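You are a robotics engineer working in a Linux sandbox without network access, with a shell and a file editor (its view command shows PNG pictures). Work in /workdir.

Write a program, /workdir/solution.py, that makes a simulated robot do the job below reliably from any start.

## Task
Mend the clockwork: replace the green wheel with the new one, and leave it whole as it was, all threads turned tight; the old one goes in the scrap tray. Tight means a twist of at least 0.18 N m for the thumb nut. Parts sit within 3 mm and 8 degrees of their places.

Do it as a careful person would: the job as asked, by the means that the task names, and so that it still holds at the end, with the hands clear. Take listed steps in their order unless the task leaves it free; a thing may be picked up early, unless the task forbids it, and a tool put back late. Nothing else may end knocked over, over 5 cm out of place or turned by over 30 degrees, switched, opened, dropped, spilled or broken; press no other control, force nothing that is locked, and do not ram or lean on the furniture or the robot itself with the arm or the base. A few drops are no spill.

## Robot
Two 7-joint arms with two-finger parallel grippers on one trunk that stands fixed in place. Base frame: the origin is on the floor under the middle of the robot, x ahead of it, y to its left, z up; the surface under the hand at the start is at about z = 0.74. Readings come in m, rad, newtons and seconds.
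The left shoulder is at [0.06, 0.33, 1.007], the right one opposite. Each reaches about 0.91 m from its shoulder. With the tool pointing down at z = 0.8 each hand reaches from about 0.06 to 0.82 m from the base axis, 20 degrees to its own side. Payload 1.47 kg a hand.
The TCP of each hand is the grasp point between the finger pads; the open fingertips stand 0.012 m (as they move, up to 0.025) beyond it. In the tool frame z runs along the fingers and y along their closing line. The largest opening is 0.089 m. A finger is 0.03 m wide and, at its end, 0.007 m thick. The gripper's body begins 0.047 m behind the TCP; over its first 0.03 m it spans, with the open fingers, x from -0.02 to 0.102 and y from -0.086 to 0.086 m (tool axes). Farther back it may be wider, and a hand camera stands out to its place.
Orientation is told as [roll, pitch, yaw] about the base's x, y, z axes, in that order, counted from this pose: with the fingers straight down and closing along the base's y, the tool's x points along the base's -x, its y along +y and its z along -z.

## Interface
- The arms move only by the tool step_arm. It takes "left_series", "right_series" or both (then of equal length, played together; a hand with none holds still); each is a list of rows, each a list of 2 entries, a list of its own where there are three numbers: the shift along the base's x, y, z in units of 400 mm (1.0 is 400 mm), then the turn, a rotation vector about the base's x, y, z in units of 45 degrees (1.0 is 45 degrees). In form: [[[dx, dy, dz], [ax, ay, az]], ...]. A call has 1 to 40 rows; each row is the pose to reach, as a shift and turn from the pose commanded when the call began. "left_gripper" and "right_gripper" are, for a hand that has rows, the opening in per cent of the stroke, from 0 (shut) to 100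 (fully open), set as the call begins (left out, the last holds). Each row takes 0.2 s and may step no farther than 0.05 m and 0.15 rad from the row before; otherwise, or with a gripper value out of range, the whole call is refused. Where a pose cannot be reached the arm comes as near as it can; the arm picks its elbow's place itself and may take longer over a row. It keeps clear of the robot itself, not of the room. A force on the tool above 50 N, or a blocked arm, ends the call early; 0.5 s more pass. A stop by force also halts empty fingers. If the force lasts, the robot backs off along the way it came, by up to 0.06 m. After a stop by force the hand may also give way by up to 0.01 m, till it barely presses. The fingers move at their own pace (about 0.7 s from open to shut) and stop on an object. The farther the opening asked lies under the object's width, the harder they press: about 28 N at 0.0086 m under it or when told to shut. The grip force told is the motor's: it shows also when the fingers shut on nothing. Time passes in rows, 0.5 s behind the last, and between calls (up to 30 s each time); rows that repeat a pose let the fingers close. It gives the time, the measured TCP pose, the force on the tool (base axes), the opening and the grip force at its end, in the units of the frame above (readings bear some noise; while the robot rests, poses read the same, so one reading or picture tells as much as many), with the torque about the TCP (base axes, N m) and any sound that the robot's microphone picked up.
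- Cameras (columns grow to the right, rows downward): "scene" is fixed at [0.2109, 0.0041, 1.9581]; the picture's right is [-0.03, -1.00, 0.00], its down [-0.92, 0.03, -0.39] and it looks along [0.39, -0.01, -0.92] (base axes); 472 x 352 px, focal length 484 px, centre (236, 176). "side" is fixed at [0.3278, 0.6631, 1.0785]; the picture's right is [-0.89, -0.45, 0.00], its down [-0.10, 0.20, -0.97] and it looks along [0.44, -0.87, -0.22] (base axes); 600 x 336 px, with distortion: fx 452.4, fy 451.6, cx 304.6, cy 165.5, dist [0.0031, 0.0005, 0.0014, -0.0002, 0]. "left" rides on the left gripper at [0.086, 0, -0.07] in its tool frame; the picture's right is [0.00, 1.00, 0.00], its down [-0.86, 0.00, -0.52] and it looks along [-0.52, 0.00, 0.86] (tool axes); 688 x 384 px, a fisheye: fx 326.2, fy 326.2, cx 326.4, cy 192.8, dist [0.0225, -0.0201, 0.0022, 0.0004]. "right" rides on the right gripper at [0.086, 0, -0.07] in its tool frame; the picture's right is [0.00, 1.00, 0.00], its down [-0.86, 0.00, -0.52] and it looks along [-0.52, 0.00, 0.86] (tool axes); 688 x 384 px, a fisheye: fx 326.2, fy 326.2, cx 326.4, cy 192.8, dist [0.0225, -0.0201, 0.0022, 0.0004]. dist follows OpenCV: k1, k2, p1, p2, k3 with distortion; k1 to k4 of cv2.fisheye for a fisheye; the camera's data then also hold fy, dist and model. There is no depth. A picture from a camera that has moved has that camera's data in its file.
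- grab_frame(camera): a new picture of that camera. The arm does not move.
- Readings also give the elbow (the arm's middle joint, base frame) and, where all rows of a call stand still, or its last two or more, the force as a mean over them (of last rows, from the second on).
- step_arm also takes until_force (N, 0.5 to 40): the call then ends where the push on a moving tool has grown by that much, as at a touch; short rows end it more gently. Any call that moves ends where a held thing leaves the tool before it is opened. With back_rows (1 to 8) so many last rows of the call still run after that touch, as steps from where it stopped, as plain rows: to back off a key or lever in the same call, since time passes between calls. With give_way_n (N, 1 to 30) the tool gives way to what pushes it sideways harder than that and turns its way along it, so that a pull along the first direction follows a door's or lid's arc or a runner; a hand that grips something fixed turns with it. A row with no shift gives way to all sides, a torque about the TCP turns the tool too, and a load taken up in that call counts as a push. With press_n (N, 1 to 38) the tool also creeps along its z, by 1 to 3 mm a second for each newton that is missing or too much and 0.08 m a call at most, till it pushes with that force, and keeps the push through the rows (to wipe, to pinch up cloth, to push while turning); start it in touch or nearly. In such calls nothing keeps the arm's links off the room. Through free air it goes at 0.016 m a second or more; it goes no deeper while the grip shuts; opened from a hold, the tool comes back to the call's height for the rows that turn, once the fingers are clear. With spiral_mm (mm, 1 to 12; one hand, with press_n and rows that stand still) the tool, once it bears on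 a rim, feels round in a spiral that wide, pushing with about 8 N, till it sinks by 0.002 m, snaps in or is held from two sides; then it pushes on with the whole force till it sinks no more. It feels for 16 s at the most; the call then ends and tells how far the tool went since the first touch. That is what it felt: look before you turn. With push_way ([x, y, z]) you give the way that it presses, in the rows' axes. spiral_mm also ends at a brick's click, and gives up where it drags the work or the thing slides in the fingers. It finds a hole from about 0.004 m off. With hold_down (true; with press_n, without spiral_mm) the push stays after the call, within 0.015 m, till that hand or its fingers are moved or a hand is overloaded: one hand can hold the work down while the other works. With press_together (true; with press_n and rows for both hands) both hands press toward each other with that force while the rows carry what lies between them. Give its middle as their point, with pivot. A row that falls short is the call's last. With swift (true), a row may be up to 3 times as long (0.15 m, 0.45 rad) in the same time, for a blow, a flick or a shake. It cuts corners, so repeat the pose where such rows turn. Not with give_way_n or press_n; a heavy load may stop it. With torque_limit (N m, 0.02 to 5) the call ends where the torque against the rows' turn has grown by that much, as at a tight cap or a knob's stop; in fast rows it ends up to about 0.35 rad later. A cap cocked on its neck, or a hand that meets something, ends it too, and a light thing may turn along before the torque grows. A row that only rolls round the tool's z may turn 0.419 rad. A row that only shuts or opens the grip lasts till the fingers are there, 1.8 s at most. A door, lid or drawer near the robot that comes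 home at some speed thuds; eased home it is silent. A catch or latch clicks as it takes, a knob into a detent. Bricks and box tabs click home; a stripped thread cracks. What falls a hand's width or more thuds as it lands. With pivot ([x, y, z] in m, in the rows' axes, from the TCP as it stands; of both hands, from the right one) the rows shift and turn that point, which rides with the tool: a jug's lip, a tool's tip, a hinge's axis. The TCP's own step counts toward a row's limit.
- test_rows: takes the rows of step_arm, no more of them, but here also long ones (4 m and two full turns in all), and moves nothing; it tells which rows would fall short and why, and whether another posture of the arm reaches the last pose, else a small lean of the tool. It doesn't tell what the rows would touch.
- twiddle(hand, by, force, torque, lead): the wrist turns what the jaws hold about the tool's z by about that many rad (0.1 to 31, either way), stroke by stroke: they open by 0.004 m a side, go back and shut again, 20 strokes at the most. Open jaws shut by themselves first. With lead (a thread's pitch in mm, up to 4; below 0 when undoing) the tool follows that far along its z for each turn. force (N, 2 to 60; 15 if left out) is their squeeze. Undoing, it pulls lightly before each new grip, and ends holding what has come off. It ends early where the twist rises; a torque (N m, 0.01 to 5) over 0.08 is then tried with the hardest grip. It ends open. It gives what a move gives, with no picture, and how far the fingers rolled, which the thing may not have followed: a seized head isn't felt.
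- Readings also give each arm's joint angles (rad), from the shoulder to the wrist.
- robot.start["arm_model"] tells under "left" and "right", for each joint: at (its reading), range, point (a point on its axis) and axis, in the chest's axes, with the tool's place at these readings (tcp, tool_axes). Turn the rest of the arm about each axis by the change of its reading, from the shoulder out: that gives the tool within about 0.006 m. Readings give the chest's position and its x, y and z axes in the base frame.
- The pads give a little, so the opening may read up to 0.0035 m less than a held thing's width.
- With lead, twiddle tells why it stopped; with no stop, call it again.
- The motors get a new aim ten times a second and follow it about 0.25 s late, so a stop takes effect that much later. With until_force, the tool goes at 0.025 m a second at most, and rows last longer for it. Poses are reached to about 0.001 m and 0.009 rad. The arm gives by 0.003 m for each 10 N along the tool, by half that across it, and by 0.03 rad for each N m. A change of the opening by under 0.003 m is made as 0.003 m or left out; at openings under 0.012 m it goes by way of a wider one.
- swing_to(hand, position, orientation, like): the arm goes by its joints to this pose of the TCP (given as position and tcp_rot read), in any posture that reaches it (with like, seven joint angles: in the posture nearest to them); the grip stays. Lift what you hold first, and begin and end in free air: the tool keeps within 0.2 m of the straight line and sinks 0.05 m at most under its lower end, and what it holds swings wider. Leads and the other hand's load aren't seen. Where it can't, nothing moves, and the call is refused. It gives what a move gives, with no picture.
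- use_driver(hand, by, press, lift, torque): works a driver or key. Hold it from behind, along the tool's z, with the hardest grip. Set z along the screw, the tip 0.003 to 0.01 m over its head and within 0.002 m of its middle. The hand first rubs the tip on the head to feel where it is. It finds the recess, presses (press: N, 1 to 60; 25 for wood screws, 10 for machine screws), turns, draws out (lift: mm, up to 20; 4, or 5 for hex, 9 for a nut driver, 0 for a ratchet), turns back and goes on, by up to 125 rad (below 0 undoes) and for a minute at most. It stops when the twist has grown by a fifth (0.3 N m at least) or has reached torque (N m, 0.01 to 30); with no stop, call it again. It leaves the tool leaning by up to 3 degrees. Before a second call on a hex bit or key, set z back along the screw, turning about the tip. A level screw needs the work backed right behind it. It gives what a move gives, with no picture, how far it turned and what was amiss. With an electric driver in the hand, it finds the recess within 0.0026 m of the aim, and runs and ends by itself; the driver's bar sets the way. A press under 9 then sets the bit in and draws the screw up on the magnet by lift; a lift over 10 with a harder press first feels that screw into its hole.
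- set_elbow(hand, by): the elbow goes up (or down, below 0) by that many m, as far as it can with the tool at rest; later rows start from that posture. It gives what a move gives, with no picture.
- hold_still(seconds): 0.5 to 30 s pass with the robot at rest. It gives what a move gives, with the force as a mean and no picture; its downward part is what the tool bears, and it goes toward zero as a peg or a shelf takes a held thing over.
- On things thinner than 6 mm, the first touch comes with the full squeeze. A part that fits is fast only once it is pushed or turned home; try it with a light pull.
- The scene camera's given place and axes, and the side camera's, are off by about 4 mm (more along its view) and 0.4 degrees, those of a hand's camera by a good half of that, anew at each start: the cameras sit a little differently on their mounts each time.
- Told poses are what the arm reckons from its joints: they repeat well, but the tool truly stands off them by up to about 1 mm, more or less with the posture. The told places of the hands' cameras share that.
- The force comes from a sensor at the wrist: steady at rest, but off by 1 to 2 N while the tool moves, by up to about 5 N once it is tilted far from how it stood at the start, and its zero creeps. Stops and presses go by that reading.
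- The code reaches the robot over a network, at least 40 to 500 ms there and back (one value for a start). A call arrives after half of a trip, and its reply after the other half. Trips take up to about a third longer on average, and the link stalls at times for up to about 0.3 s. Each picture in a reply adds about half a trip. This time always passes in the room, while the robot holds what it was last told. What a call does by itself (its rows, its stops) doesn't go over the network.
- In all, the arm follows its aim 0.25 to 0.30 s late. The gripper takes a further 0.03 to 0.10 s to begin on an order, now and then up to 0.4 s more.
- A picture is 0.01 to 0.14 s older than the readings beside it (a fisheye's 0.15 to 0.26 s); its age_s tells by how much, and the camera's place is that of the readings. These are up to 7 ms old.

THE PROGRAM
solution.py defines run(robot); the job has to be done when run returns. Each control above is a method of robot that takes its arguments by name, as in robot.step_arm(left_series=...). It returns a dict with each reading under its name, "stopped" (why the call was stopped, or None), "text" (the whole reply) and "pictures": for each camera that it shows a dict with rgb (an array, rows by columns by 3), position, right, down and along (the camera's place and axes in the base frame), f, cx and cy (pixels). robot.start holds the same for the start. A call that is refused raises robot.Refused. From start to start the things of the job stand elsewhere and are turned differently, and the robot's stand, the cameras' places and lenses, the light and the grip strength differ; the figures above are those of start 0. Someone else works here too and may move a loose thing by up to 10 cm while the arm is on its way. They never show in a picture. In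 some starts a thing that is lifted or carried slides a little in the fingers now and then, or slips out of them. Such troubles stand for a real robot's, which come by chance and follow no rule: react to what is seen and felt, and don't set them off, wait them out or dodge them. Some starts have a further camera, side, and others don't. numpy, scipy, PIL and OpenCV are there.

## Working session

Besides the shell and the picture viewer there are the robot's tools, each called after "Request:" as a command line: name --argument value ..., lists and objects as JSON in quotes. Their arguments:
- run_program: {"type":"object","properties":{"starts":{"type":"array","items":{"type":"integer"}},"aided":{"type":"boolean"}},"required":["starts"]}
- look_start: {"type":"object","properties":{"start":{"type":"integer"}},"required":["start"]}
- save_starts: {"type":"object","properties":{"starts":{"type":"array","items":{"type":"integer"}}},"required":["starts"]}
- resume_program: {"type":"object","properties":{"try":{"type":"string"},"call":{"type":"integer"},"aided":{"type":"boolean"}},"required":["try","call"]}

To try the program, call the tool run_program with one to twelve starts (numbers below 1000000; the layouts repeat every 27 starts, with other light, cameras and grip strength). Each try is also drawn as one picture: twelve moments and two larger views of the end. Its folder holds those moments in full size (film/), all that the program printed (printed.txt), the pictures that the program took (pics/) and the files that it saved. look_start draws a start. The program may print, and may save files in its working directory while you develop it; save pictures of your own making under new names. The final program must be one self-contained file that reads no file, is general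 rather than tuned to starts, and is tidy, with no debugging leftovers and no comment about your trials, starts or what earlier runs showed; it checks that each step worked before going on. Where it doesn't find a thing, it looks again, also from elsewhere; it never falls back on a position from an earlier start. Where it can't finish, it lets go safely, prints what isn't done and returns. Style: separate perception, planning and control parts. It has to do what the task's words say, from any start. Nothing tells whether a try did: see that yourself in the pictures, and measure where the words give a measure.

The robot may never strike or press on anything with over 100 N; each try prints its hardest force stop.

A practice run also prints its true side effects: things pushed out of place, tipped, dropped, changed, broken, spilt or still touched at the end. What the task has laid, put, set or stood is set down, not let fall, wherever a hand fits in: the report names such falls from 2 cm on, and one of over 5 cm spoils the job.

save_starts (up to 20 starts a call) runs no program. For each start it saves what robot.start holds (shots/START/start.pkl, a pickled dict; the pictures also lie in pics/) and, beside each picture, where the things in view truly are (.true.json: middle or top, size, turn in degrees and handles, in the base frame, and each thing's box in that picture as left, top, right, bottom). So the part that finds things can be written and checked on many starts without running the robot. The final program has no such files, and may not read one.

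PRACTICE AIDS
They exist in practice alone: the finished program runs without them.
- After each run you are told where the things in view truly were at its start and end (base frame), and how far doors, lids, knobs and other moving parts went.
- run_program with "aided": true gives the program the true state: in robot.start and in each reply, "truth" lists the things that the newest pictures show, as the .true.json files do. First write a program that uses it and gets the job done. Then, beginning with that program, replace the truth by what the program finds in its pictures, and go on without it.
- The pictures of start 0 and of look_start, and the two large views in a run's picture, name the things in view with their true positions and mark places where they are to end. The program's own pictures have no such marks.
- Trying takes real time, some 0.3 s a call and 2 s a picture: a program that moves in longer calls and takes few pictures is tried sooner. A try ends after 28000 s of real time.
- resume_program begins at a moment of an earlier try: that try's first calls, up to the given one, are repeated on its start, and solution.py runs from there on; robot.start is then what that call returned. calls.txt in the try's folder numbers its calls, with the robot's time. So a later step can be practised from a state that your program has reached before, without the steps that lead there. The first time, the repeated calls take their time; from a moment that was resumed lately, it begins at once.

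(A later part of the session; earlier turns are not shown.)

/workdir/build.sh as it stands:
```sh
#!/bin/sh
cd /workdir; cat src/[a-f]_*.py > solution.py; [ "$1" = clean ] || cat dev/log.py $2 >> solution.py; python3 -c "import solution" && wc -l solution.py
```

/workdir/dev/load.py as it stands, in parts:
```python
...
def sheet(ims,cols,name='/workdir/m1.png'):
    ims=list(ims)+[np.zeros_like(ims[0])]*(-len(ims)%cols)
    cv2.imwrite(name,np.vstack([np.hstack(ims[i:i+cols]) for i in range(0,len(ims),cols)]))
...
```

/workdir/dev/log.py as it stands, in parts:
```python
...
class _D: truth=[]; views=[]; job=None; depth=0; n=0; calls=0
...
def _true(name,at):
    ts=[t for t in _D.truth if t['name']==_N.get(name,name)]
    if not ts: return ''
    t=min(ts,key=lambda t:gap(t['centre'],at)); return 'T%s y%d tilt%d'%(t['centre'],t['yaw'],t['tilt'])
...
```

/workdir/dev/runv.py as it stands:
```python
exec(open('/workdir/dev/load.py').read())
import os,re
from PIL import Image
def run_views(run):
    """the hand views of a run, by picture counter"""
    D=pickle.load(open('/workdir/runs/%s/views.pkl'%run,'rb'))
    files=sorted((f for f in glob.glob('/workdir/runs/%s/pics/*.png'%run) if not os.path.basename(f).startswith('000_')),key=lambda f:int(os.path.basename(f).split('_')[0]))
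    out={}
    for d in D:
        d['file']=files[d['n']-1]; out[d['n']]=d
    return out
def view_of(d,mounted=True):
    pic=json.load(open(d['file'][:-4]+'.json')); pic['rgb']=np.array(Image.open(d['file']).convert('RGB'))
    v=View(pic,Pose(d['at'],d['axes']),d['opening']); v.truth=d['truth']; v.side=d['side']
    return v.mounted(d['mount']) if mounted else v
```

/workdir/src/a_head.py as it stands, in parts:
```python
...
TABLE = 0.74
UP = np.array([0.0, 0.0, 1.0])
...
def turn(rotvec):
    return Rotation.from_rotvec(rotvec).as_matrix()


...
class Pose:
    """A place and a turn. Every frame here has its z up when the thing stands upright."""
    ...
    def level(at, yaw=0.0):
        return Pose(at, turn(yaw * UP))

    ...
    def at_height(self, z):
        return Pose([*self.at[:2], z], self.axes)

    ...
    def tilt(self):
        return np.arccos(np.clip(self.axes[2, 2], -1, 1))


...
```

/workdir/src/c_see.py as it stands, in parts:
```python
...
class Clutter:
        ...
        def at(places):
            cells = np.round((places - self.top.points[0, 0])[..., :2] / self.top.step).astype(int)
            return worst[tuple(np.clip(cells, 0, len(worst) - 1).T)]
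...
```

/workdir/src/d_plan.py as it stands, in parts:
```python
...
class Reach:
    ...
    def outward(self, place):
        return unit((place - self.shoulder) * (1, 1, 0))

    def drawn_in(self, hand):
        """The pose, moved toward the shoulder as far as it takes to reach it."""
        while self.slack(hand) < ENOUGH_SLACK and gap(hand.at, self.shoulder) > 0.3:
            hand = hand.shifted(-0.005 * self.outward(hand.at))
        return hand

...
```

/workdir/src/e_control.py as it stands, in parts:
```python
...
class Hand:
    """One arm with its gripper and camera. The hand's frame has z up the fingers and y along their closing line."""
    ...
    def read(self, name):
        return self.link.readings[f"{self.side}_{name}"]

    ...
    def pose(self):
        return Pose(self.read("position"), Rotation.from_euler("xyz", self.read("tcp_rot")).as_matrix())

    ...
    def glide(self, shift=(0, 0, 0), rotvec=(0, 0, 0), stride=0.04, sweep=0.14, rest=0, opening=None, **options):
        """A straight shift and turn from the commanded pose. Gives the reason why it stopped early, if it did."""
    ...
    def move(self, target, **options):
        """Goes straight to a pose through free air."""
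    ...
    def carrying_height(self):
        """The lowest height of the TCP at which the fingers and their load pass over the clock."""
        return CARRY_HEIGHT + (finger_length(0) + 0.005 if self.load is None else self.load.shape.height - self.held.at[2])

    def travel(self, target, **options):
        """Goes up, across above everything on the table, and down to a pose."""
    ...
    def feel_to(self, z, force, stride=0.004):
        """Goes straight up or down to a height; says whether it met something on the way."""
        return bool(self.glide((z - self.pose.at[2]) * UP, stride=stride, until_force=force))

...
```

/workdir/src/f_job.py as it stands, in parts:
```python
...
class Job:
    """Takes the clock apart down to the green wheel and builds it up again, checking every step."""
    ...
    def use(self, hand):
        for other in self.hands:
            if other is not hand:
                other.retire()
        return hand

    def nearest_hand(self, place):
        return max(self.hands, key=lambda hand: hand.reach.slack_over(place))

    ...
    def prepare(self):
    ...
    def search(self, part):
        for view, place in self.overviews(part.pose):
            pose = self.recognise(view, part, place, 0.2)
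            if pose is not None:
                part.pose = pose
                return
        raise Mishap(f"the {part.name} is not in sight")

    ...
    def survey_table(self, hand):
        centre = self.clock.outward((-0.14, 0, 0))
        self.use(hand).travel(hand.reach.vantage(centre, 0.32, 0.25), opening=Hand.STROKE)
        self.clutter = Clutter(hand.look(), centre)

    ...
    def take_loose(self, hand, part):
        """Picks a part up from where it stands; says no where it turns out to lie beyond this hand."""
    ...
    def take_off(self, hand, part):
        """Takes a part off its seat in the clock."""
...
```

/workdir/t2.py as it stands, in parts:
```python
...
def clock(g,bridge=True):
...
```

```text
truly, at the start (base frame, m): spring barrel middle [0.655, 0.143, 0.786], turned -90.0 degrees; new wheel middle [0.602, 0.281, 0.76], turned 79.0 degrees; steel wheel middle [0.655, 0.071, 0.786], turned -90.0 degrees; clock bridge middle [0.655, 0.105, 0.817], turned -90.0 degrees; thumb nut middle [0.655, 0.186, 0.82], turned -90.0 degrees; thumb nut middle [0.655, 0.024, 0.82], turned -90.0 degrees; green wheel middle [0.655, 0.105, 0.786], turned -90.0 degrees; scrap tray inside top [0.71, -0.12, 0.744], turned -90.0 degrees; yellow plug middle [0.519, 0.522, 0.747], turned -180.0 degrees; wheel stand middle [0.696, 0.275, 0.756], turned -88.0 degrees
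truly, at the end (base frame, m): spring barrel middle [0.655, 0.143, 0.786], turned -90.0 degrees; new wheel middle [0.602, 0.281, 0.76], turned 79.0 degrees; steel wheel middle [0.553, -0.088, 0.76], turned -90.0 degrees; clock bridge middle [0.475, 0.103, 0.749], turned -90.0 degrees; thumb nut middle [0.546, 0.181, 0.747], turned 118.0 degrees; thumb nut middle [0.545, 0.032, 0.747], turned 144.0 degrees; green wheel middle [0.494, -0.101, 0.759], turned -91.0 degrees; scrap tray inside top [0.71, -0.12, 0.744], turned -90.0 degrees; yellow plug middle [0.519, 0.522, 0.747], turned -180.0 degrees; green plug middle [0.469, 0.567, 0.747], turned -180.0 degrees; blue plug middle [0.574, 0.517, 0.747], turned -180.0 degrees; red plug middle [0.624, 0.577, 0.747], turned -180.0 degrees; wheel stand middle [0.696, 0.275, 0.756], turned -88.0 degrees
                                                                                                                                                                                                                                                                                                                                                                                                                                                                                                                                                                                                                                                                                                                                                                                                                                                                                                                                                                                                                                                                                                                                                                                                                                                                                                                                                                                                                                                                                                                                                                                                  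                                                                                                                                                                                                                                                                                                                                                                                                                                                                                                                                                                                                                                                                                                                                                                                                                                                                                                                                                                                                .

start 16: the program ran to its end; ended at 712 s after 423 calls; force stops 0; side effects: none; picture: runs/013_start16/film.png
truly, at the start (base frame, m): spring barrel middle [0.605, 0.093, 0.786], turned -90.0 degrees; new wheel middle [0.681, 0.309, 0.772], turned 64.0 degrees; steel wheel middle [0.605, 0.021, 0.786], turned -90.0 degrees; clock bridge middle [0.605, 0.055, 0.817], turned -90.0 degrees; thumb nut middle [0.605, 0.136, 0.82], turned -90.0 degrees; thumb nut middle [0.605, -0.026, 0.82], turned -90.0 degrees; green wheel middle [0.605, 0.055, 0.786], turned -90.0 degrees; scrap tray inside top [0.66, -0.17, 0.744], turned -90.0 degrees; scrap tray middle [0.66, -0.17, 0.751], turned -90.0 degrees; yellow plug middle [0.469, 0.472, 0.747], turned 180.0 degrees; clock frame middle [0.635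, 0.055, 0.782], turned -90.0 degrees; blue plug middle [0.524, 0.467, 0.747], turned 180.0 degrees
truly, at the end (base frame, m): spring barrel middle [0.605, 0.093, 0.786], turned -90.0 degrees; new wheel middle [0.605, 0.055, 0.786], turned 65.0 degrees; steel wheel middle [0.395, 0.142, 0.76], turned -140.0 degrees; clock bridge middle [0.53, 0.058, 0.749], turned -84.0 degrees; thumb nut middle [0.497, 0.132, 0.747], turned 108.0 degrees; thumb nut middle [0.496, -0.02, 0.747], turned 109.0 degrees; green wheel middle [0.661, -0.172, 0.764], turned -90.0 degrees; scrap tray inside top [0.66, -0.17, 0.744], turned -90.0 degrees; yellow plug middle [0.469, 0.472, 0.747], turned 180.0 degrees; green plug middle [0.419, 0.517, 0.747], turned 180.0 degrees; blue plug middle [0.524, 0.467, 0.747], turned 180.0 degrees; red plug middle [0.574, 0.527, 0.747], turned 180.0 degrees; wheel stand middle [0.691, 0.304, 0.756], turned -55.0 degrees; scrap tray middle [0.66, -0.17, 0.751], turned -90.0 degrees
                                                                                                                                                                                                                                                                                                                                                                                                                                                                                                                                                                                                                                                                                                                                                                                                                                                                                                                                                                                                                                                                                                                                                                                                                                                                                                                                                                                                                                    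                                                                                                                                                                                                                                                                                                                                                                                                                                                                                                                                                                                                                                                                                                                                                                                                                                                                                                                                                                                                                                                                                                                                                              .
```

```bash
cd /workdir; for s in 4 6 7 8 9 10 11 12 13 14 15 16; do echo "--- $s"; grep -n "Could not\|While making\|left the tool\|Not done\|mended\|SOUND\|stop:" runs/013_start$s/printed.txt | grep -v "rose to the torque" | cut -c1-150 | head -14; done
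```

```text
--- 4
92:Could not fit the left thumb nut yet: the left thumb nut slipped out of the fingers.
93: 541.4 #369    stop: step_arm stopped in row 1 (left hand): the held thing left the tool; the commanded pose is now the measured one
102:Could not fit the left thumb nut yet: the left thumb nut is never where it was seen.
111:Could not fit the left thumb nut yet: the left thumb nut is never where it was seen.
120:Could not fit the left thumb nut yet: the left thumb nut is never where it was seen.
123:Not done: fit the left thumb nut; fit the right thumb nut; see that the green wheel is still in the scrap tray.
--- 6
111:The clockwork is mended.
--- 7
111:The clockwork is mended.
--- 8
59: 446.2 #275    stop: step_arm stopped in row 8 (left hand): the held thing left the tool; the commanded pose is now the measured one
60:Could not fit the new wheel yet: the new wheel slipped out of the fingers.
81:Could not fit the new wheel yet: the new wheel is never where it was seen.
89:Could not fit the new wheel yet: the new wheel is never where it was seen.
98:Could not fit the new wheel yet: the new wheel is never where it was seen.
101:Not done: fit the new wheel; fit the steel wheel; fit the bridge; fit the left thumb nut; fit the right thumb nut; see that the green wheel is sti
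--- 9
13:Could not take off the left thumb nut yet: the left thumb nut slipped out of the fingers.
41:Could not take off the left thumb nut yet: the left thumb nut is never where it was seen.
65:Could not take off the left thumb nut yet: the left thumb nut is never where it was seen.
109: 845.7 #398    stop: step_arm stopped in row 7 (left hand): the held thing left the tool; the commanded pose is now the measured one
110:Could not fit the new wheel yet: the new wheel slipped out of the fingers.
177:Could not fit the new wheel yet: the new wheel does not go over its pin.
309:Could not fit the left thumb nut yet: the left thumb nut is never where it was seen.
355:Could not fit the left thumb nut yet: the left thumb nut is never where it was seen.
358:2129.8 #1096    stop: step_arm stopped in row 2 (left hand): the force on the tool passed its limit at 50 N (the readings are from after the stop)
359:Could not fit the left thumb nut yet: the left hand did not get to its goal (stopped in row 2 (left hand): the force on the tool passed its limit 
401:Could not fit the left thumb nut yet: the left thumb nut is never where it was seen.
404:Not done: fit the left thumb nut; fit the right thumb nut; see that the green wheel is still in the scrap tray.
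--- 10
113:The clockwork is mended.
--- 11
21:Could not take off the right thumb nut yet: the right thumb nut is caught.
113:The clockwork is mended.
--- 12
120:The clockwork is mended.
--- 13
131:The clockwork is mended.
--- 14
111:The clockwork is mended.
--- 15
51: 430.5 #230    SOUND {'heard': 'thud'}
52: 430.5 #230    stop: step_arm stopped in row 13 (left hand): the held thing left the tool; the commanded pose is now the measured one
53:Could not put the green wheel in the scrap tray yet: the green wheel slipped out of the fingers.
72:Could not put the green wheel in the scrap tray yet: the green wheel is not in sight.
91:Could not put the green wheel in the scrap tray yet: the green wheel is not in sight.
110:Could not put the green wheel in the scrap tray yet: the green wheel is not in sight.
113:Not done: put the green wheel in the scrap tray; fit the new wheel; fit the steel wheel; fit the bridge; fit the left thumb nut; fit the right thu
--- 16
29: 276.6 #165    stop: step_arm stopped in row 4 (left hand): the held thing left the tool; the commanded pose is now the measured one
30:Could not take off the bridge yet: the bridge slipped out of the fingers.
60:Could not fit the steel wheel yet: the fingers did not close on the steel wheel.
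78:Could not fit the steel wheel yet: the steel wheel is not in sight.
96:Could not fit the steel wheel yet: the steel wheel is not in sight.
114:Could not fit the steel wheel yet: the steel wheel is not in sight.
117:Not done: fit the steel wheel; fit the bridge; fit the left thumb nut; fit the right thumb nut; see that the green wheel is still in the scrap tra
```

```bash
cd /workdir; echo 4; sed -n 86,100p runs/013_start4/printed.txt | cut -c1-170; echo 8; sed -n 54,68p runs/013_start8/printed.txt | cut -c1-170; echo 9; sed -n 6,20p runs/013_start9/printed.txt | cut -c1-170; sed -n 105,124p runs/013_start9/printed.txt | cut -c1-170; echo 15; sed -n 46,57p runs/013_start15/printed.txt | cut -c1-170; echo 16; sed -n 24,35p runs/013_start16/printed.txt | cut -c1-170; sed -n 56,64p runs/013_start16/printed.txt | cut -c1-170; echo 11; sed -n 15,26p runs/013_start11/printed.txt | cut -c1-170
```

```text
4
 517.9 #349   feel l to 836.8 got 840.4 True xy err [0.75 0.16] [3.24 3.71 1.62] F [0.1, -0.5, -0.1] M [0.16, 0.02, 0.0]
 522.4 #353   v48 clock [-0.17 -0.13 -0.24] 1.1 q0.99 n103
 522.4 #353   v48 rise 0.91 q0.91
 522.4 #353 == fit the left thumb nut
 525.5 #356   v49 see left thumb nut [494.81 231.76 755.07] 0.000 T[0.496, 0.232, 0.747] y108 tilt0
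 537.5 #366   grip left left thumb nut [494.3 231.8 768.2] op 0.0253 gf 27.9 F [0.0, 0.2, -0.1]
Could not fit the left thumb nut yet: the left thumb nut slipped out of the fingers.
 541.4 #369    stop: step_arm stopped in row 1 (left hand): the held thing left the tool; the commanded pose is now the measured one
 541.4 #369   feel l to 890.0 got 863.4 True xy err [-0.31 -0.86] [-1.85  3.09 -4.8 ] F [0.1, -0.1, -0.4] M [0.02, 0.01, -0.02]
 543.2 #371   v50 see left thumb nut [452.49 279.32 754.99] 0.000 T[0.453, 0.281, 0.747] y-35 tilt180
 546.7 #374   v51 see left thumb nut None None T[0.453, 0.281, 0.747] y-35 tilt180
 550.7 #377   v52 see left thumb nut [451.02 280.35 754.99] 0.000 T[0.453, 0.281, 0.747] y-35 tilt180
 555.1 #380   v53 see left thumb nut None None T[0.453, 0.281, 0.747] y-35 tilt180
 559.2 #383   v54 see left thumb nut [450.76 280.46 754.99] 0.000 T[0.453, 0.281, 0.747] y-35 tilt180
 563.8 #386   v55 see left thumb nut None None T[0.453, 0.281, 0.747] y-35 tilt180
8
 416.8 #257   v36 held [ -0.83  -0.01 -11.88] d [-0.83 -0.01  0.86] [ 1.12  3.38 -0.01] tilt0.004 q0.68 n90 T[0.748, -0.08, 0.856] y-85 tilt8
 422.5 #260   feel r to 791.3 got 798.3 True xy err  [-5.01  1.98  6.79] F [-0.1, -0.6, 0.1] M [0.11, -0.06, 0.0]
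 425.6 #263 == fit the new wheel
 435.4 #268   v38 see new wheel [605.88  71.78 781.08] 0.000 T[0.605, 0.073, 0.76] y-14 tilt0
 444.1 #274   grip left new wheel [606.9  72.  793.7] op 0.0132 gf 28.1 F [-0.5, -0.1, -0.3]
 446.2 #275    stop: step_arm stopped in row 8 (left hand): the held thing left the tool; the commanded pose is now the measured one
Could not fit the new wheel yet: the new wheel slipped out of the fingers.
 451.6 #278   v39 see new wheel None None T[0.632, 0.073, 0.759] y-28 tilt48
 454.5 #280   v40 see new wheel None None T[0.632, 0.073, 0.759] y-28 tilt48
 458.1 #282   v41 see new wheel None None T[0.632, 0.073, 0.759] y-28 tilt48
 461.7 #284   v42 see new wheel None None T[0.632, 0.073, 0.759] y-28 tilt48
 466.4 #286   v43 see new wheel None None T[0.632, 0.073, 0.759] y-28 tilt48
 469.4 #288   v44 see new wheel None None T[0.632, 0.073, 0.759] y-28 tilt48
 476.9 #291   v45 see new wheel None None T[0.632, 0.073, 0.759] y-28 tilt48
 485.6 #294   v46 see new wheel [576.19 307.74 780.97] 0.000 T[0.632, 0.073, 0.759] y-28 tilt48
9
  60.0 #31 == take off the left thumb nut
  69.8 #36   v12 clock [ 0.22 -0.2  -0.27] 0.2 q0.96 n69
  69.8 #36   v12 rise 0.76 q0.98
  77.2 #39   grip left left thumb nut [605.  135.8 841.1] op 0.026 gf 28.1 F [-1.2, 0.2, 1.0]
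 156.6 #71   off at [605.1 135.8 848.6]
 158.3 #72   spot [495.33 129.63 755.  ] clutter 0.019
 165.3 #76   v13 held [ -1.32  -0.44 -11.52] d [-1.32 -0.44  1.56] [ 0.02 -3.29  0.  ] tilt0.003 q0.93 n70 T[0.495, 0.13, 0.843] y106 tilt0
Could not take off the left thumb nut yet: the left thumb nut slipped out of the fingers.
 181.2 #82   v14 see left thumb nut None None T[0.487, 0.115, 0.753] y162 tilt90
 184.9 #84   v15 see left thumb nut None None T[0.487, 0.115, 0.753] y162 tilt90
 193.1 #87   v16 see left thumb nut None None T[0.605, -0.026, 0.82] y-90 tilt0
 201.6 #90   v17 see left thumb nut None None T[0.487, 0.115, 0.753] y162 tilt90
 205.5 #92   v18 see left thumb nut [572.35 215.03 766.99] -0.000 T[0.487, 0.115, 0.753] y162 tilt90
 217.5 #98   v20 see left thumb nut None None T[0.487, 0.115, 0.753] y162 tilt90
 223.9 #102   v21 see left thumb nut None None T[0.487, 0.115, 0.753] y162 tilt90
 818.5 #383   feel r to 792.6 got 798.2 True xy err  [-3.   -0.01  0.15] F [-0.3, 0.3, 0.3] M [-0.03, -0.11, 0.0]
 822.3 #386 == fit the new wheel
 832.3 #391   v90 see new wheel [561.78 221.16 781.12] 0.000 T[0.562, 0.222, 0.76] y-3 tilt0
 843.6 #397   grip left new wheel [561.2 221.3 793.4] op 0.014 gf 27.6 F [0.4, -0.7, 0.3]
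 845.7 #398    stop: step_arm stopped in row 7 (left hand): the held thing left the tool; the commanded pose is now the measured one
Could not fit the new wheel yet: the new wheel slipped out of the fingers.
 852.1 #401   v91 see new wheel None None T[0.57, 0.197, 0.759] y2 tilt47
 856.2 #403   v92 see new wheel None None T[0.57, 0.197, 0.759] y2 tilt47
 859.5 #405   v93 see new wheel None None T[0.57, 0.197, 0.759] y2 tilt47
 868.0 #408   v94 see new wheel [ 507.4  -109.81  780.99] -0.000 T[0.57, 0.197, 0.759] y2 tilt47
 880.1 #412   v95 see new wheel [ 506.28 -109.92  780.99] -0.000 T[0.57, 0.197, 0.759] y2 tilt47
 896.2 #422   grip left new wheel [ 507.5 -110.5  795.2] op 0.014 gf 28.0 F [0.1, -0.6, 8.6]
 904.0 #427   v96 held [ -2.15  -0.22 -11.74] d [-2.15 -0.22  0.99] [-0.08  6.35  0.  ] tilt0.006 q0.74 n94 T[0.57, 0.197, 0.759] y2 tilt47
 904.0 #427   v96 clock [ 0.23 -0.48 -0.11] 0.9 q0.95 n106
 911.4 #432   feel l to 861.2 got 868.8 True xy err [-0.19  0.62] [ 0.65 -0.08  1.76] F [0.5, -0.9, 0.7] M [0.07, 0.12, 0.01]
 913.1 #434   v97 held [ -1.85  -0.17 -11.95] d [-1.85 -0.17  0.79] [-0.43  5.72  0.  ] tilt0.006 q0.73 n94 T[0.57, 0.197, 0.759] y2 tilt47
 913.1 #434   v97 clock [ 0.26 -0.32 -0.09] 1.1 q0.96 n102
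 919.9 #439   feel l to 861.4 got 869.0 True xy err [-0.58 -0.24] [-0.71 -5.43 -2.4 ] F [-0.1, -0.5, 0.8] M [0.02, 0.06, 0.01]
 921.5 #441   v98 held [ -1.69  -0.21 -11.56] d [-1.69 -0.21  1.18] [-0.42  5.43  0.01] tilt0.005 q0.71 n92 T[0.57, 0.197, 0.759] y2 tilt47
 921.5 #441   v98 clock [ 0.31 -0.3   0.23] 0.9 q0.93 n106
15
 398.3 #214   v32 tray [ 714.21 -122.41  744.  ] T[0.71, -0.12, 0.751] y-90 tilt0
 411.2 #220   v34 clock [ 0.53 -0.04 -0.45] 0.6 q0.88 n112
 411.2 #220   v34 rise 1.04 q0.82
 422.1 #227   grip left green wheel [655.8 105.6 819.5] op 0.014 gf 27.9 F [0.2, 0.7, -0.2]
 425.8 #228   spot [ 474.07 -133.73  781.  ] clutter 0.030
 430.5 #230    SOUND {'heard': 'thud'}
 430.5 #230    stop: step_arm stopped in row 13 (left hand): the held thing left the tool; the commanded pose is now the measured one
Could not put the green wheel in the scrap tray yet: the green wheel slipped out of the fingers.
 439.4 #233   v35 tray [ 714.21 -122.41  744.  ] T[0.71, -0.12, 0.751] y-90 tilt0
 442.9 #235   v36 see green wheel None None T[0.494, -0.101, 0.759] y-91 tilt48
 446.5 #237   v37 see green wheel None None T[0.494, -0.101, 0.759] y-91 tilt48
 453.6 #240   v38 see green wheel None None T[0.494, -0.101, 0.759] y-91 tilt48
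16
 249.7 #145 == take off the bridge
 261.9 #152   v20 clock [-0.12 -0.37 -0.34] 0.2 q0.95 n103
 261.9 #152   v20 rise 0.47 q0.88
 272.7 #162   grip left bridge [604.6  74.4 839.1] op 0.0151 gf 28.0 F [-0.1, 0.4, 1.3]
 274.5 #163   spot [425.27  70.78 758.  ] clutter 0.024
 276.6 #165    stop: step_arm stopped in row 4 (left hand): the held thing left the tool; the commanded pose is now the measured one
Could not take off the bridge yet: the bridge slipped out of the fingers.
 281.2 #168   v21 see bridge [528.29  77.59 757.95] 1.675 T[0.53, 0.058, 0.749] y-84 tilt0
 281.2 #168 == take off the steel wheel
 288.0 #173   v23 clock [ 0.    0.18 -0.36] -0.5 q0.91 n114
 288.0 #173   v23 rise 0.32 q0.84
 299.1 #183   grip left steel wheel [605.7  21.1 822.6] op 0.0139 gf 28.1 F [-0.1, 0.0, 0.2]
 390.4 #248   v34 clock [ 0.07 -0.35 -0.55] 0.8 q0.92 n108
 390.4 #248   v34 rise 0.44 q0.90
 390.4 #248 == fit the steel wheel
 393.4 #251   v35 see steel wheel [456.19  56.26 781.08] 0.000 T[0.456, 0.055, 0.76] y-90 tilt0
Could not fit the steel wheel yet: the fingers did not close on the steel wheel.
 413.2 #265   v36 see steel wheel None None T[0.395, 0.142, 0.76] y-140 tilt180
 416.9 #268   v37 see steel wheel None None T[0.395, 0.142, 0.76] y-140 tilt180
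 419.9 #270   v38 see steel wheel None None T[0.395, 0.142, 0.76] y-140 tilt180
 426.8 #273   v39 see steel wheel None None T[0.395, 0.142, 0.76] y-140 tilt180
11
 145.9 #87 == take off the right thumb nut
 157.9 #94   v16 clock [ 0.06 -0.13 -0.13] 0.3 q0.99 n69
 157.9 #94   v16 rise 0.79 q0.82
 168.7 #104   grip right right thumb nut [605.2 -27.  841.3] op 0.026 gf 27.2 F [0.0, -0.1, 0.1]
 233.1 #136   off at [604.6 -26.1 846.5]
 234.4 #137   feel r to 859.0 got 846.5 True xy err [-0.77  0.65] [-0.01  2.    5.12] F [-1.6, 1.2, -0.2] M [-0.02, -0.05, 0.0]
Could not take off the right thumb nut yet: the right thumb nut is caught.
 245.1 #144   v18 clock [-0.07 -0.29 -0.3 ] 0.3 q0.99 n69
 245.1 #144   v18 rise 6.20 q0.91
 255.7 #154   grip right right thumb nut [604.8 -26.  847.2] op 0.0252 gf 28.3 F [0.0, -0.2, -0.1]
 260.3 #158   off at [605.1 -26.6 848.3]
 261.5 #159   spot [495.42 -19.75 755.  ] clutter 0.015
```

```bash
cd /workdir; ls -l --time-style=full-iso runs/013_start*/printed.txt | cut -c30-; grep -h " held " runs/013_start*/printed.txt | python3 -c "
import sys,re,numpy as np
for l in sys.stdin:
    m=re.search(r'd \[(.*?)\] \[(.*?)\] tilt(\S+) q(\S+).*tilt(\d+)',l)
    if not m: continue
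    d=np.array(m[1].split(),float); r=np.array(m[2].split(),float)
    if abs(d[0])>2.3 or abs(d[2]-0.9)>1.3 or float(m[3])>0.02 or float(m[4])<0.55 or 1<int(m[5])<40: print(l[:150].rstrip())
" | head -30; sed -n 250,266p runs/013_start16/calls.txt; ls runs/013_start16/film
```

```text
2 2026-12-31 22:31:57.394442942 +0000 runs/013_start10/printed.txt
2 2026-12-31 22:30:59.906440517 +0000 runs/013_start11/printed.txt
7 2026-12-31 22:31:21.439382455 +0000 runs/013_start12/printed.txt
4 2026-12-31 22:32:06.174443312 +0000 runs/013_start13/printed.txt
9 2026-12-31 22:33:37.348290194 +0000 runs/013_start14/printed.txt
0 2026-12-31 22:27:45.850432332 +0000 runs/013_start15/printed.txt
6 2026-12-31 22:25:22.530426287 +0000 runs/013_start16/printed.txt
2 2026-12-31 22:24:49.206577478 +0000 runs/013_start4/printed.txt
5 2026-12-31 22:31:48.926442585 +0000 runs/013_start6/printed.txt
7 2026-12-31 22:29:37.022437021 +0000 runs/013_start7/printed.txt
5 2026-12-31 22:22:32.926419133 +0000 runs/013_start8/printed.txt
6 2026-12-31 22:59:50.866513526 +0000 runs/013_start9/printed.txt
250 393.4 s step_arm
251 393.5 s grab_frame
252 394.5 s step_arm
253 395.3 s step_arm
254 396.1 s step_arm
255 396.9 s step_arm
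256 400.7 s step_arm
257 401.5 s step_arm
258 402.3 s step_arm
259 403.1 s step_arm
260 403.9 s step_arm
261 405.1 s step_arm
262 406.4 s step_arm
263 411.8 s step_arm
264 413.2 s step_arm
265 413.2 s grab_frame
266 414.2 s step_arm
00_0s.png
01_34s.png
02_60s.png
03_96s.png
04_128s.png
05_180s.png
06_229s.png
07_314s.png
08_387s.png
09_538s.png
10_632s.png
11_712s.pngTraceback (most recent call last):
  File "<string>", line 6, in <module>
    d=np.array(m[1].split(),float); r=np.array(m[2].split(),float)
ValueError: could not convert string to float: '-12.41]'
```

```bash
cd /workdir; grep " held " runs/013_start*/printed.txt | python3 -c "
import sys,re,numpy as np
for l in sys.stdin:
    m=re.search(r'\] d \[(.*?)\] \[(.*?)\] tilt(\S+) q(\S+).*tilt(\d+)',l)
    if not m or 'start9' in l: continue
    d=np.array(m[1].split(),float); r=np.array(m[2].split(),float)
    if abs(d[0])>2.3 or abs(abs(d[2])-0.9)>1.3 or float(m[3])>0.02 or float(m[4])<0.55 or 1<int(m[5])<40: print(l[9:170].replace('/printed.txt','').rstrip())
" | head -30; cat > t9.py <<'E'
exec(open('/workdir/dev/runv.py').read())
ims=[]
for run,n in (('013_start16',35),('013_start16',36),('013_start8',39),('013_start9',14),('013_start15',36),('013_start4',51)):
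    d=run_views(run)[n]; ims.append(cv2.imread(d['file']))
sheet(ims,2)
E
python3 t9.py
```

```text
start4: 272.5 #167   v21 held [ -0.71   0.51 -14.13] d [-0.71  0.51 -0.38] [  0.69 -29.09  -4.65] tilt0.029 q0.92 n97 T[0.424, 0.151, 0.842] y-90 til
start7: 454.1 #297   v41 held [ -0.46   0.43 -15.34] d [-0.46  0.43  0.6 ] [ 0.1  -0.98  0.  ] tilt0.001 q0.92 n68 T[0.604, 0.121, 0.839] y-90 tilt2
start8: 291.7 #172   v22 held [ -0.83  -0.5  -14.69] d [-0.83 -0.49 -0.94] [ -0.67 -43.07  -1.58] tilt0.043 q0.84 n101 T[0.525, 0.152, 0.841] y-90 ti
start8: 416.8 #257   v36 held [ -0.83  -0.01 -11.88] d [-0.83 -0.01  0.86] [ 1.12  3.38 -0.01] tilt0.004 q0.68 n90 T[0.748, -0.08, 0.856] y-85 tilt8
```

View /workdir/m1.png

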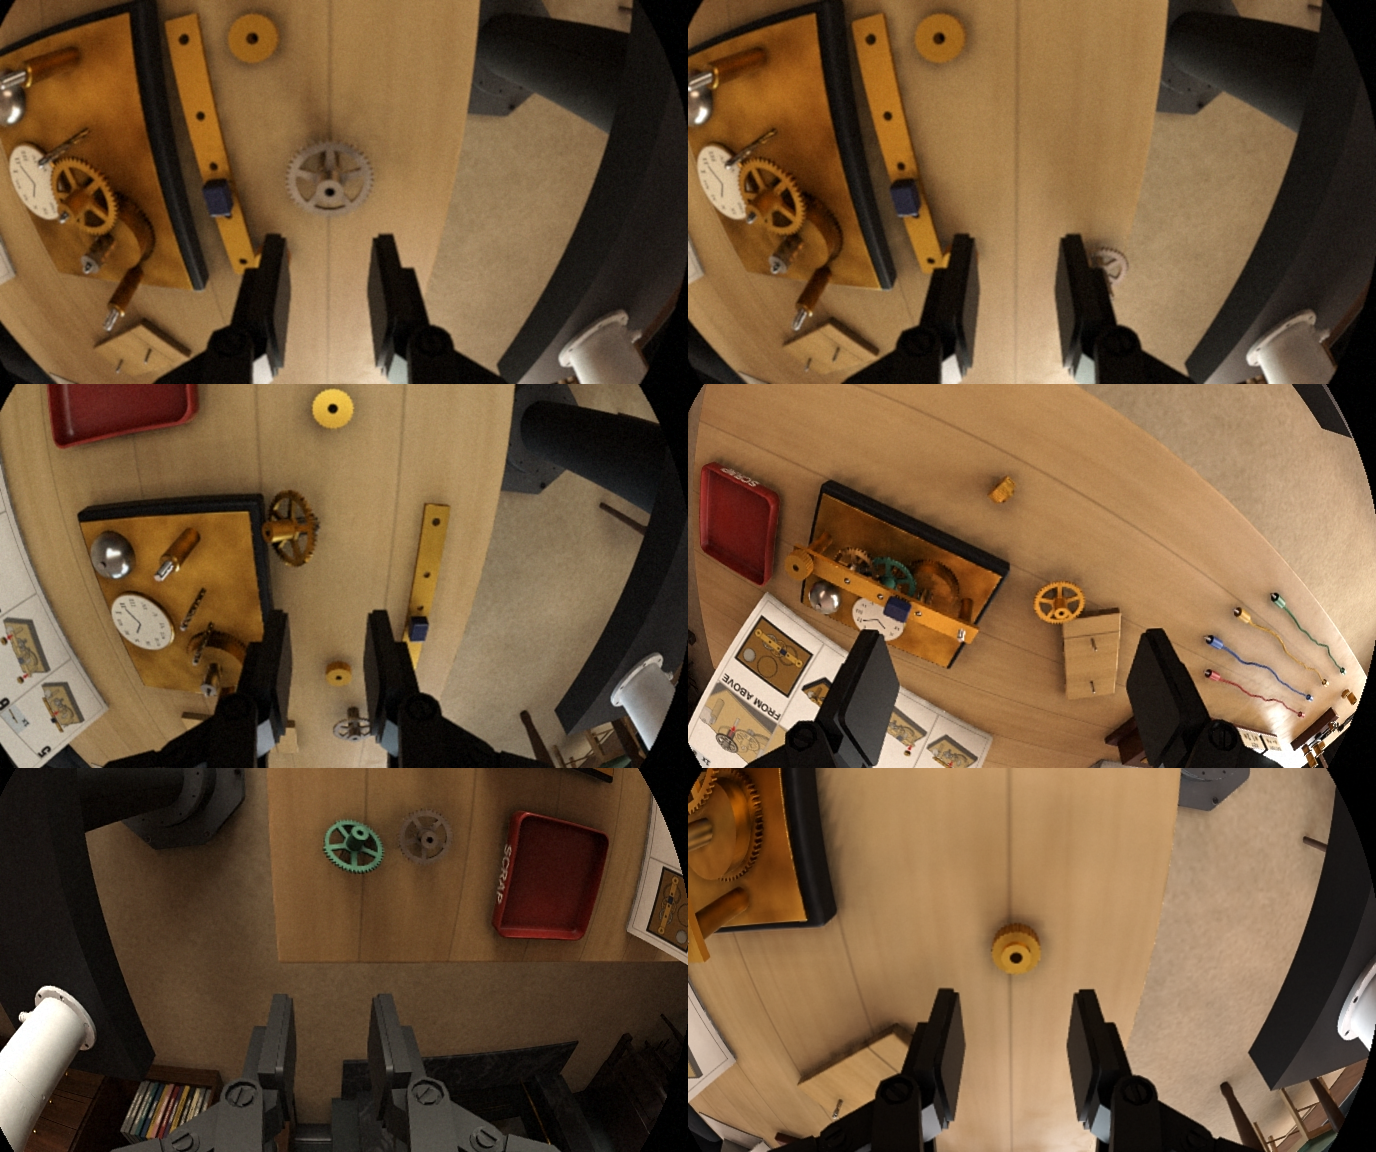

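```bash
cd /workdir; cat > solution.py <<'E'
import numpy as np
def run(robot):
    def look(tag):
        r=robot.grab_frame(camera='left')
        print(tag,r['t'],r['left_position'],r['left_wrist_force'],[(t['centre'],t['yaw'],t['tilt']) for t in r.get('truth',[]) if t['name']=='steel wheel'])
    look('a')
    for k in range(10):
        r=robot.step_arm(left_series=[[[0,0,-0.003/0.4],[0,0,0]],[[0,0,-0.006/0.4],[0,0,0]]],until_force=4)
        look(str(k)+str(r['stopped'])+str(r.get('heard')))
    for k in range(3):
        robot.hold_still(seconds=1); look('h')
E
```

```text
(no output)
```

Request:
resume_program --try "runs/013_start16" --call 255 --aided true

```text
start 16: the program crashed; ended at 397 s after 1 calls; force stops 0; side effects: none; picture: runs/014_start16/film.png
truly, at the start (base frame, m): spring barrel middle [0.605, 0.093, 0.786], turned -90.0 degrees; new wheel middle [0.681, 0.309, 0.772], turned 64.0 degrees; steel wheel middle [0.605, 0.021, 0.786], turned -90.0 degrees; clock bridge middle [0.605, 0.055, 0.817], turned -90.0 degrees; thumb nut middle [0.605, 0.136, 0.82], turned -90.0 degrees; thumb nut middle [0.605, -0.026, 0.82], turned -90.0 degrees; green wheel middle [0.605, 0.055, 0.786], turned -90.0 degrees; scrap tray inside top [0.66, -0.17, 0.744], turned -90.0 degrees; scrap tray middle [0.66, -0.17, 0.751], turned -90.0 degrees; yellow plug middle [0.469, 0.472, 0.747], turned 180.0 degrees; clock frame middle [0.635, 0.055, 0.782], turned -90.0 degrees; blue plug middle [0.524, 0.467, 0.747], turned 180.0 degrees
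truly, at the end (base frame, m): spring barrel middle [0.605, 0.093, 0.786], turned -90.0 degrees; new wheel middle [0.605, 0.055, 0.786], turned 65.0 degrees; steel wheel middle [0.456, 0.055, 0.76], turned -90.0 degrees; clock bridge middle [0.53, 0.058, 0.749], turned -84.0 degrees; thumb nut middle [0.497, 0.132, 0.747], turned 108.0 degrees; thumb nut middle [0.496, -0.02, 0.747], turned 109.0 degrees; green wheel middle [0.661, -0.172, 0.764], turned -90.0 degrees; scrap tray inside top [0.66, -0.17, 0.744], turned -90.0 degrees; clock frame middle [0.635, 0.055, 0.782], turned -90.0 degrees; scrap tray middle [0.66, -0.17, 0.751], turned -90.0 degrees; wheel stand middle [0.691, 0.304, 0.756], turned -55.0 degrees; yellow plug middle [0.469, 0.472, 0.747], turned 180.0 degrees; blue plug middle [0.524, 0.467, 0.747], turned 180.0 degrees; clock leaflet middle [0.898, -0.026, 0.873], turned -103.0 degrees
Traceback (most recent call last):
  File "solution.py", line 6, in run
    look('a')
    ~~~~^^^^^
  File "solution.py", line 5, in look
    print(tag,r['t'],r['left_position'],r['left_wrist_force'],[(t['centre'],t['yaw'],t['tilt']) for t in r.get('truth',[]) if t['name']=='steel wheel'])
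              ~^^^^^
KeyError: 't'
```

```bash
cd /workdir; sed -i "s/r\['t'\],r\['left_position'\],r\['left_wrist_force'\],/r.get('left_position'),/; s/look(str(k)+/look(str(r['left_position'])+str(r['left_wrist_force'])+/" solution.py; cat solution.py
```

```text
import numpy as np
def run(robot):
    def look(tag):
        r=robot.grab_frame(camera='left')
        print(tag,r.get('left_position'),[(t['centre'],t['yaw'],t['tilt']) for t in r.get('truth',[]) if t['name']=='steel wheel'])
    look('a')
    for k in range(10):
        r=robot.step_arm(left_series=[[[0,0,-0.003/0.4],[0,0,0]],[[0,0,-0.006/0.4],[0,0,0]]],until_force=4)
        look(str(r['left_position'])+str(r['left_wrist_force'])+str(r['stopped'])+str(r.get('heard')))
    for k in range(3):
        robot.hold_still(seconds=1); look('h')
```

Request:
resume_program --try "runs/013_start16" --call 255 --aided true

```text
start 16: the program ran to its end; ended at 413 s after 27 calls; force stops 0; side effects: none; picture: runs/015_start16/film.png
truly, at the start (base frame, m): spring barrel middle [0.605, 0.093, 0.786], turned -90.0 degrees; new wheel middle [0.681, 0.309, 0.772], turned 64.0 degrees; steel wheel middle [0.605, 0.021, 0.786], turned -90.0 degrees; clock bridge middle [0.605, 0.055, 0.817], turned -90.0 degrees; thumb nut middle [0.605, 0.136, 0.82], turned -90.0 degrees; thumb nut middle [0.605, -0.026, 0.82], turned -90.0 degrees; green wheel middle [0.605, 0.055, 0.786], turned -90.0 degrees; scrap tray inside top [0.66, -0.17, 0.744], turned -90.0 degrees; scrap tray middle [0.66, -0.17, 0.751], turned -90.0 degrees; yellow plug middle [0.469, 0.472, 0.747], turned 180.0 degrees; clock frame middle [0.635, 0.055, 0.782], turned -90.0 degrees; blue plug middle [0.524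, 0.467, 0.747], turned 180.0 degrees
truly, at the end (base frame, m): spring barrel middle [0.605, 0.093, 0.786], turned -90.0 degrees; new wheel middle [0.605, 0.055, 0.786], turned 65.0 degrees; steel wheel middle [0.395, 0.142, 0.76], turned -140.0 degrees; clock bridge middle [0.53, 0.058, 0.749], turned -84.0 degrees; thumb nut middle [0.497, 0.132, 0.747], turned 108.0 degrees; thumb nut middle [0.496, -0.02, 0.747], turned 109.0 degrees; green wheel middle [0.661, -0.172, 0.764], turned -90.0 degrees; scrap tray inside top [0.66, -0.17, 0.744], turned -90.0 degrees; clock frame middle [0.635, 0.055, 0.782], turned -90.0 degrees; scrap tray middle [0.66, -0.17, 0.751], turned -90.0 degrees; wheel stand middle [0.691, 0.304, 0.756], turned -55.0 degrees; yellow plug middle [0.469, 0.472, 0.747], turned 180.0 degrees; blue plug middle [0.524, 0.467, 0.747], turned 180.0 degrees; clock leaflet middle [0.898, -0.026, 0.873], turned -103.0 degrees
a None [([0.456, 0.055, 0.76], -90.0, 0)]
[0.4565, 0.0565, 0.8513][0.3, 0.1, 0.1]NoneNone None [([0.406, 0.133, 0.762], -137.0, 153)]
[0.4561, 0.0564, 0.8454][0.2, -0.1, -0.1]NoneNone None [([0.395, 0.142, 0.76], -140.0, 180)]
[0.4562, 0.0562, 0.8395][0.0, -0.2, 0.1]NoneNone None [([0.395, 0.142, 0.76], -140.0, 180)]
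[0.4563, 0.0562, 0.8333][0.1, 0.0, 0.1]NoneNone None [([0.395, 0.142, 0.76], -140.0, 180)]
[0.4564, 0.0559, 0.8267][-0.2, -0.3, 0.1]NoneNone None [([0.395, 0.142, 0.76], -140.0, 180)]
[0.4568, 0.0559, 0.8216][-0.2, -0.3, 0.3]NoneNone None [([0.395, 0.142, 0.76], -140.0, 180)]
[0.4562, 0.0562, 0.8144][0.1, -0.3, 0.3]NoneNone None [([0.395, 0.142, 0.76], -140.0, 180)]
[0.4564, 0.0561, 0.8091][0.1, -0.1, 0.2]NoneNone None [([0.395, 0.142, 0.76], -140.0, 180)]
[0.4564, 0.0561, 0.8034][0.2, -0.4, 0.1]NoneNone None [([0.395, 0.142, 0.76], -140.0, 180)]
[0.4563, 0.0563, 0.7969][0.0, -0.2, 0.1]NoneNone None [([0.395, 0.142, 0.76], -140.0, 180)]
h None [([0.395, 0.142, 0.76], -140.0, 180)]
h None [([0.395, 0.142, 0.76], -140.0, 180)]
h None [([0.395, 0.142, 0.76], -140.0, 180)]
```

```bash
cd /workdir; cat > dev/drops.py <<'E'

def run(robot):
    j=Job(robot); _D.job=j
    print({k:np.round(v,3).tolist() for k,v in robot.start['arm_model']['left'].items() if k in('range','at')})
    j.prepare()
    rng=np.random.default_rng(int(abs(j.clock.at[0]*1e7))%100000)
    j.survey_table(j.hands[0])
    notes=[]
    for part in j.parts:
        try:
            if part.seated:
                hand=j.nearest_hand((j.clock@part.seat).at); j.take_off(hand,part)
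            else:
                j.search(part); hand=j.nearest_hand(part.pose.at); j.take_loose(hand,part)
                hand.travel(hand.reach.drawn_in(Pose.level(j.clock.outward((rng.uniform(-.08,0.02),rng.uniform(0,.12),0)),hand.sign*1.57).at_height(hand.carrying_height())))
            far=rng.random()<(0.6 if part.name=='bridge' else 0.4)
            hand.load=None
            hand.move(hand.pose.at_height(max(hand.pose.at[2],0.848+0.012*(part.shape.height>0.03))))
            d=np.array([-rng.uniform(0.09,0.13) if far else -rng.uniform(0.002,0.045),rng.uniform(-.02,.02),0])
            rv=np.array([rng.uniform(-.3,.3),rng.uniform(-.3,.3),rng.uniform(-.3,.3)])*(1 if far else 0.3)
            hand.glide(d+0.01*far*UP,rv)
            hand.glide(opening=part.shape.width+0.012)
            place=hand.pose.at.copy()
        except Mishap as m:
            print('mishap',part.name,m); place=(j.clock@part.seat).at; hand=j.nearest_hand(place)
            hand.load=None; hand.glide(opening=hand.read('opening')+0.01)
        try:
            hand.feel_to(0.9,10)
            n0=_D.n+1
            for swing in (0.4,1.9,3.4,4.9):
                hand.travel(hand.reach.drawn_in(Pose.level([*place[:2],TABLE+0.15],hand.sign*swing)),opening=Hand.STROKE); hand.look()
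            notes.append((part.name,n0,place)); _pk.dump(notes,open('notes.pkl','wb'))
            print('DROP',part.name,n0,place*1e3,_true(part.name,place))
        except Mishap as m: print('mishap2',m)
    hand=j.hands[0]; j.use(hand)
    spot=j.clock.outward((-0.14,0.0,0.14))
    for lean in (0.96,):
        out=hand.reach.outward(spot); yaw=np.arctan2(out[1],out[0])+np.pi
        hand.travel(Pose.level(spot,yaw))
        r=robot.test_rows(left_series=[[[0,0,0],(lean*np.cross(out,UP)/(np.pi/4)).tolist()],[[0,0,-0.1/0.4],(lean*np.cross(out,UP)/(np.pi/4)).tolist()]])
        print('TEST',{k:v for k,v in r.items() if k not in('truth','pictures')})
        try:
            hand.move(Pose(spot-0.03*UP,turn(lean*np.cross(out,UP))@turn(yaw*UP)),rest=2); print('TILT',hand.pose.tilt,hand.read('joint angles'),hand.read('elbow'),hand.read('wrist_force'))
        except Mishap as m: print('TILTFAIL',m,hand.pose.tilt,hand.read('joint angles'))
    print(' '*2500+'.')
E
./build.sh dev dev/drops.py
```

```text
1396 solution.py
```

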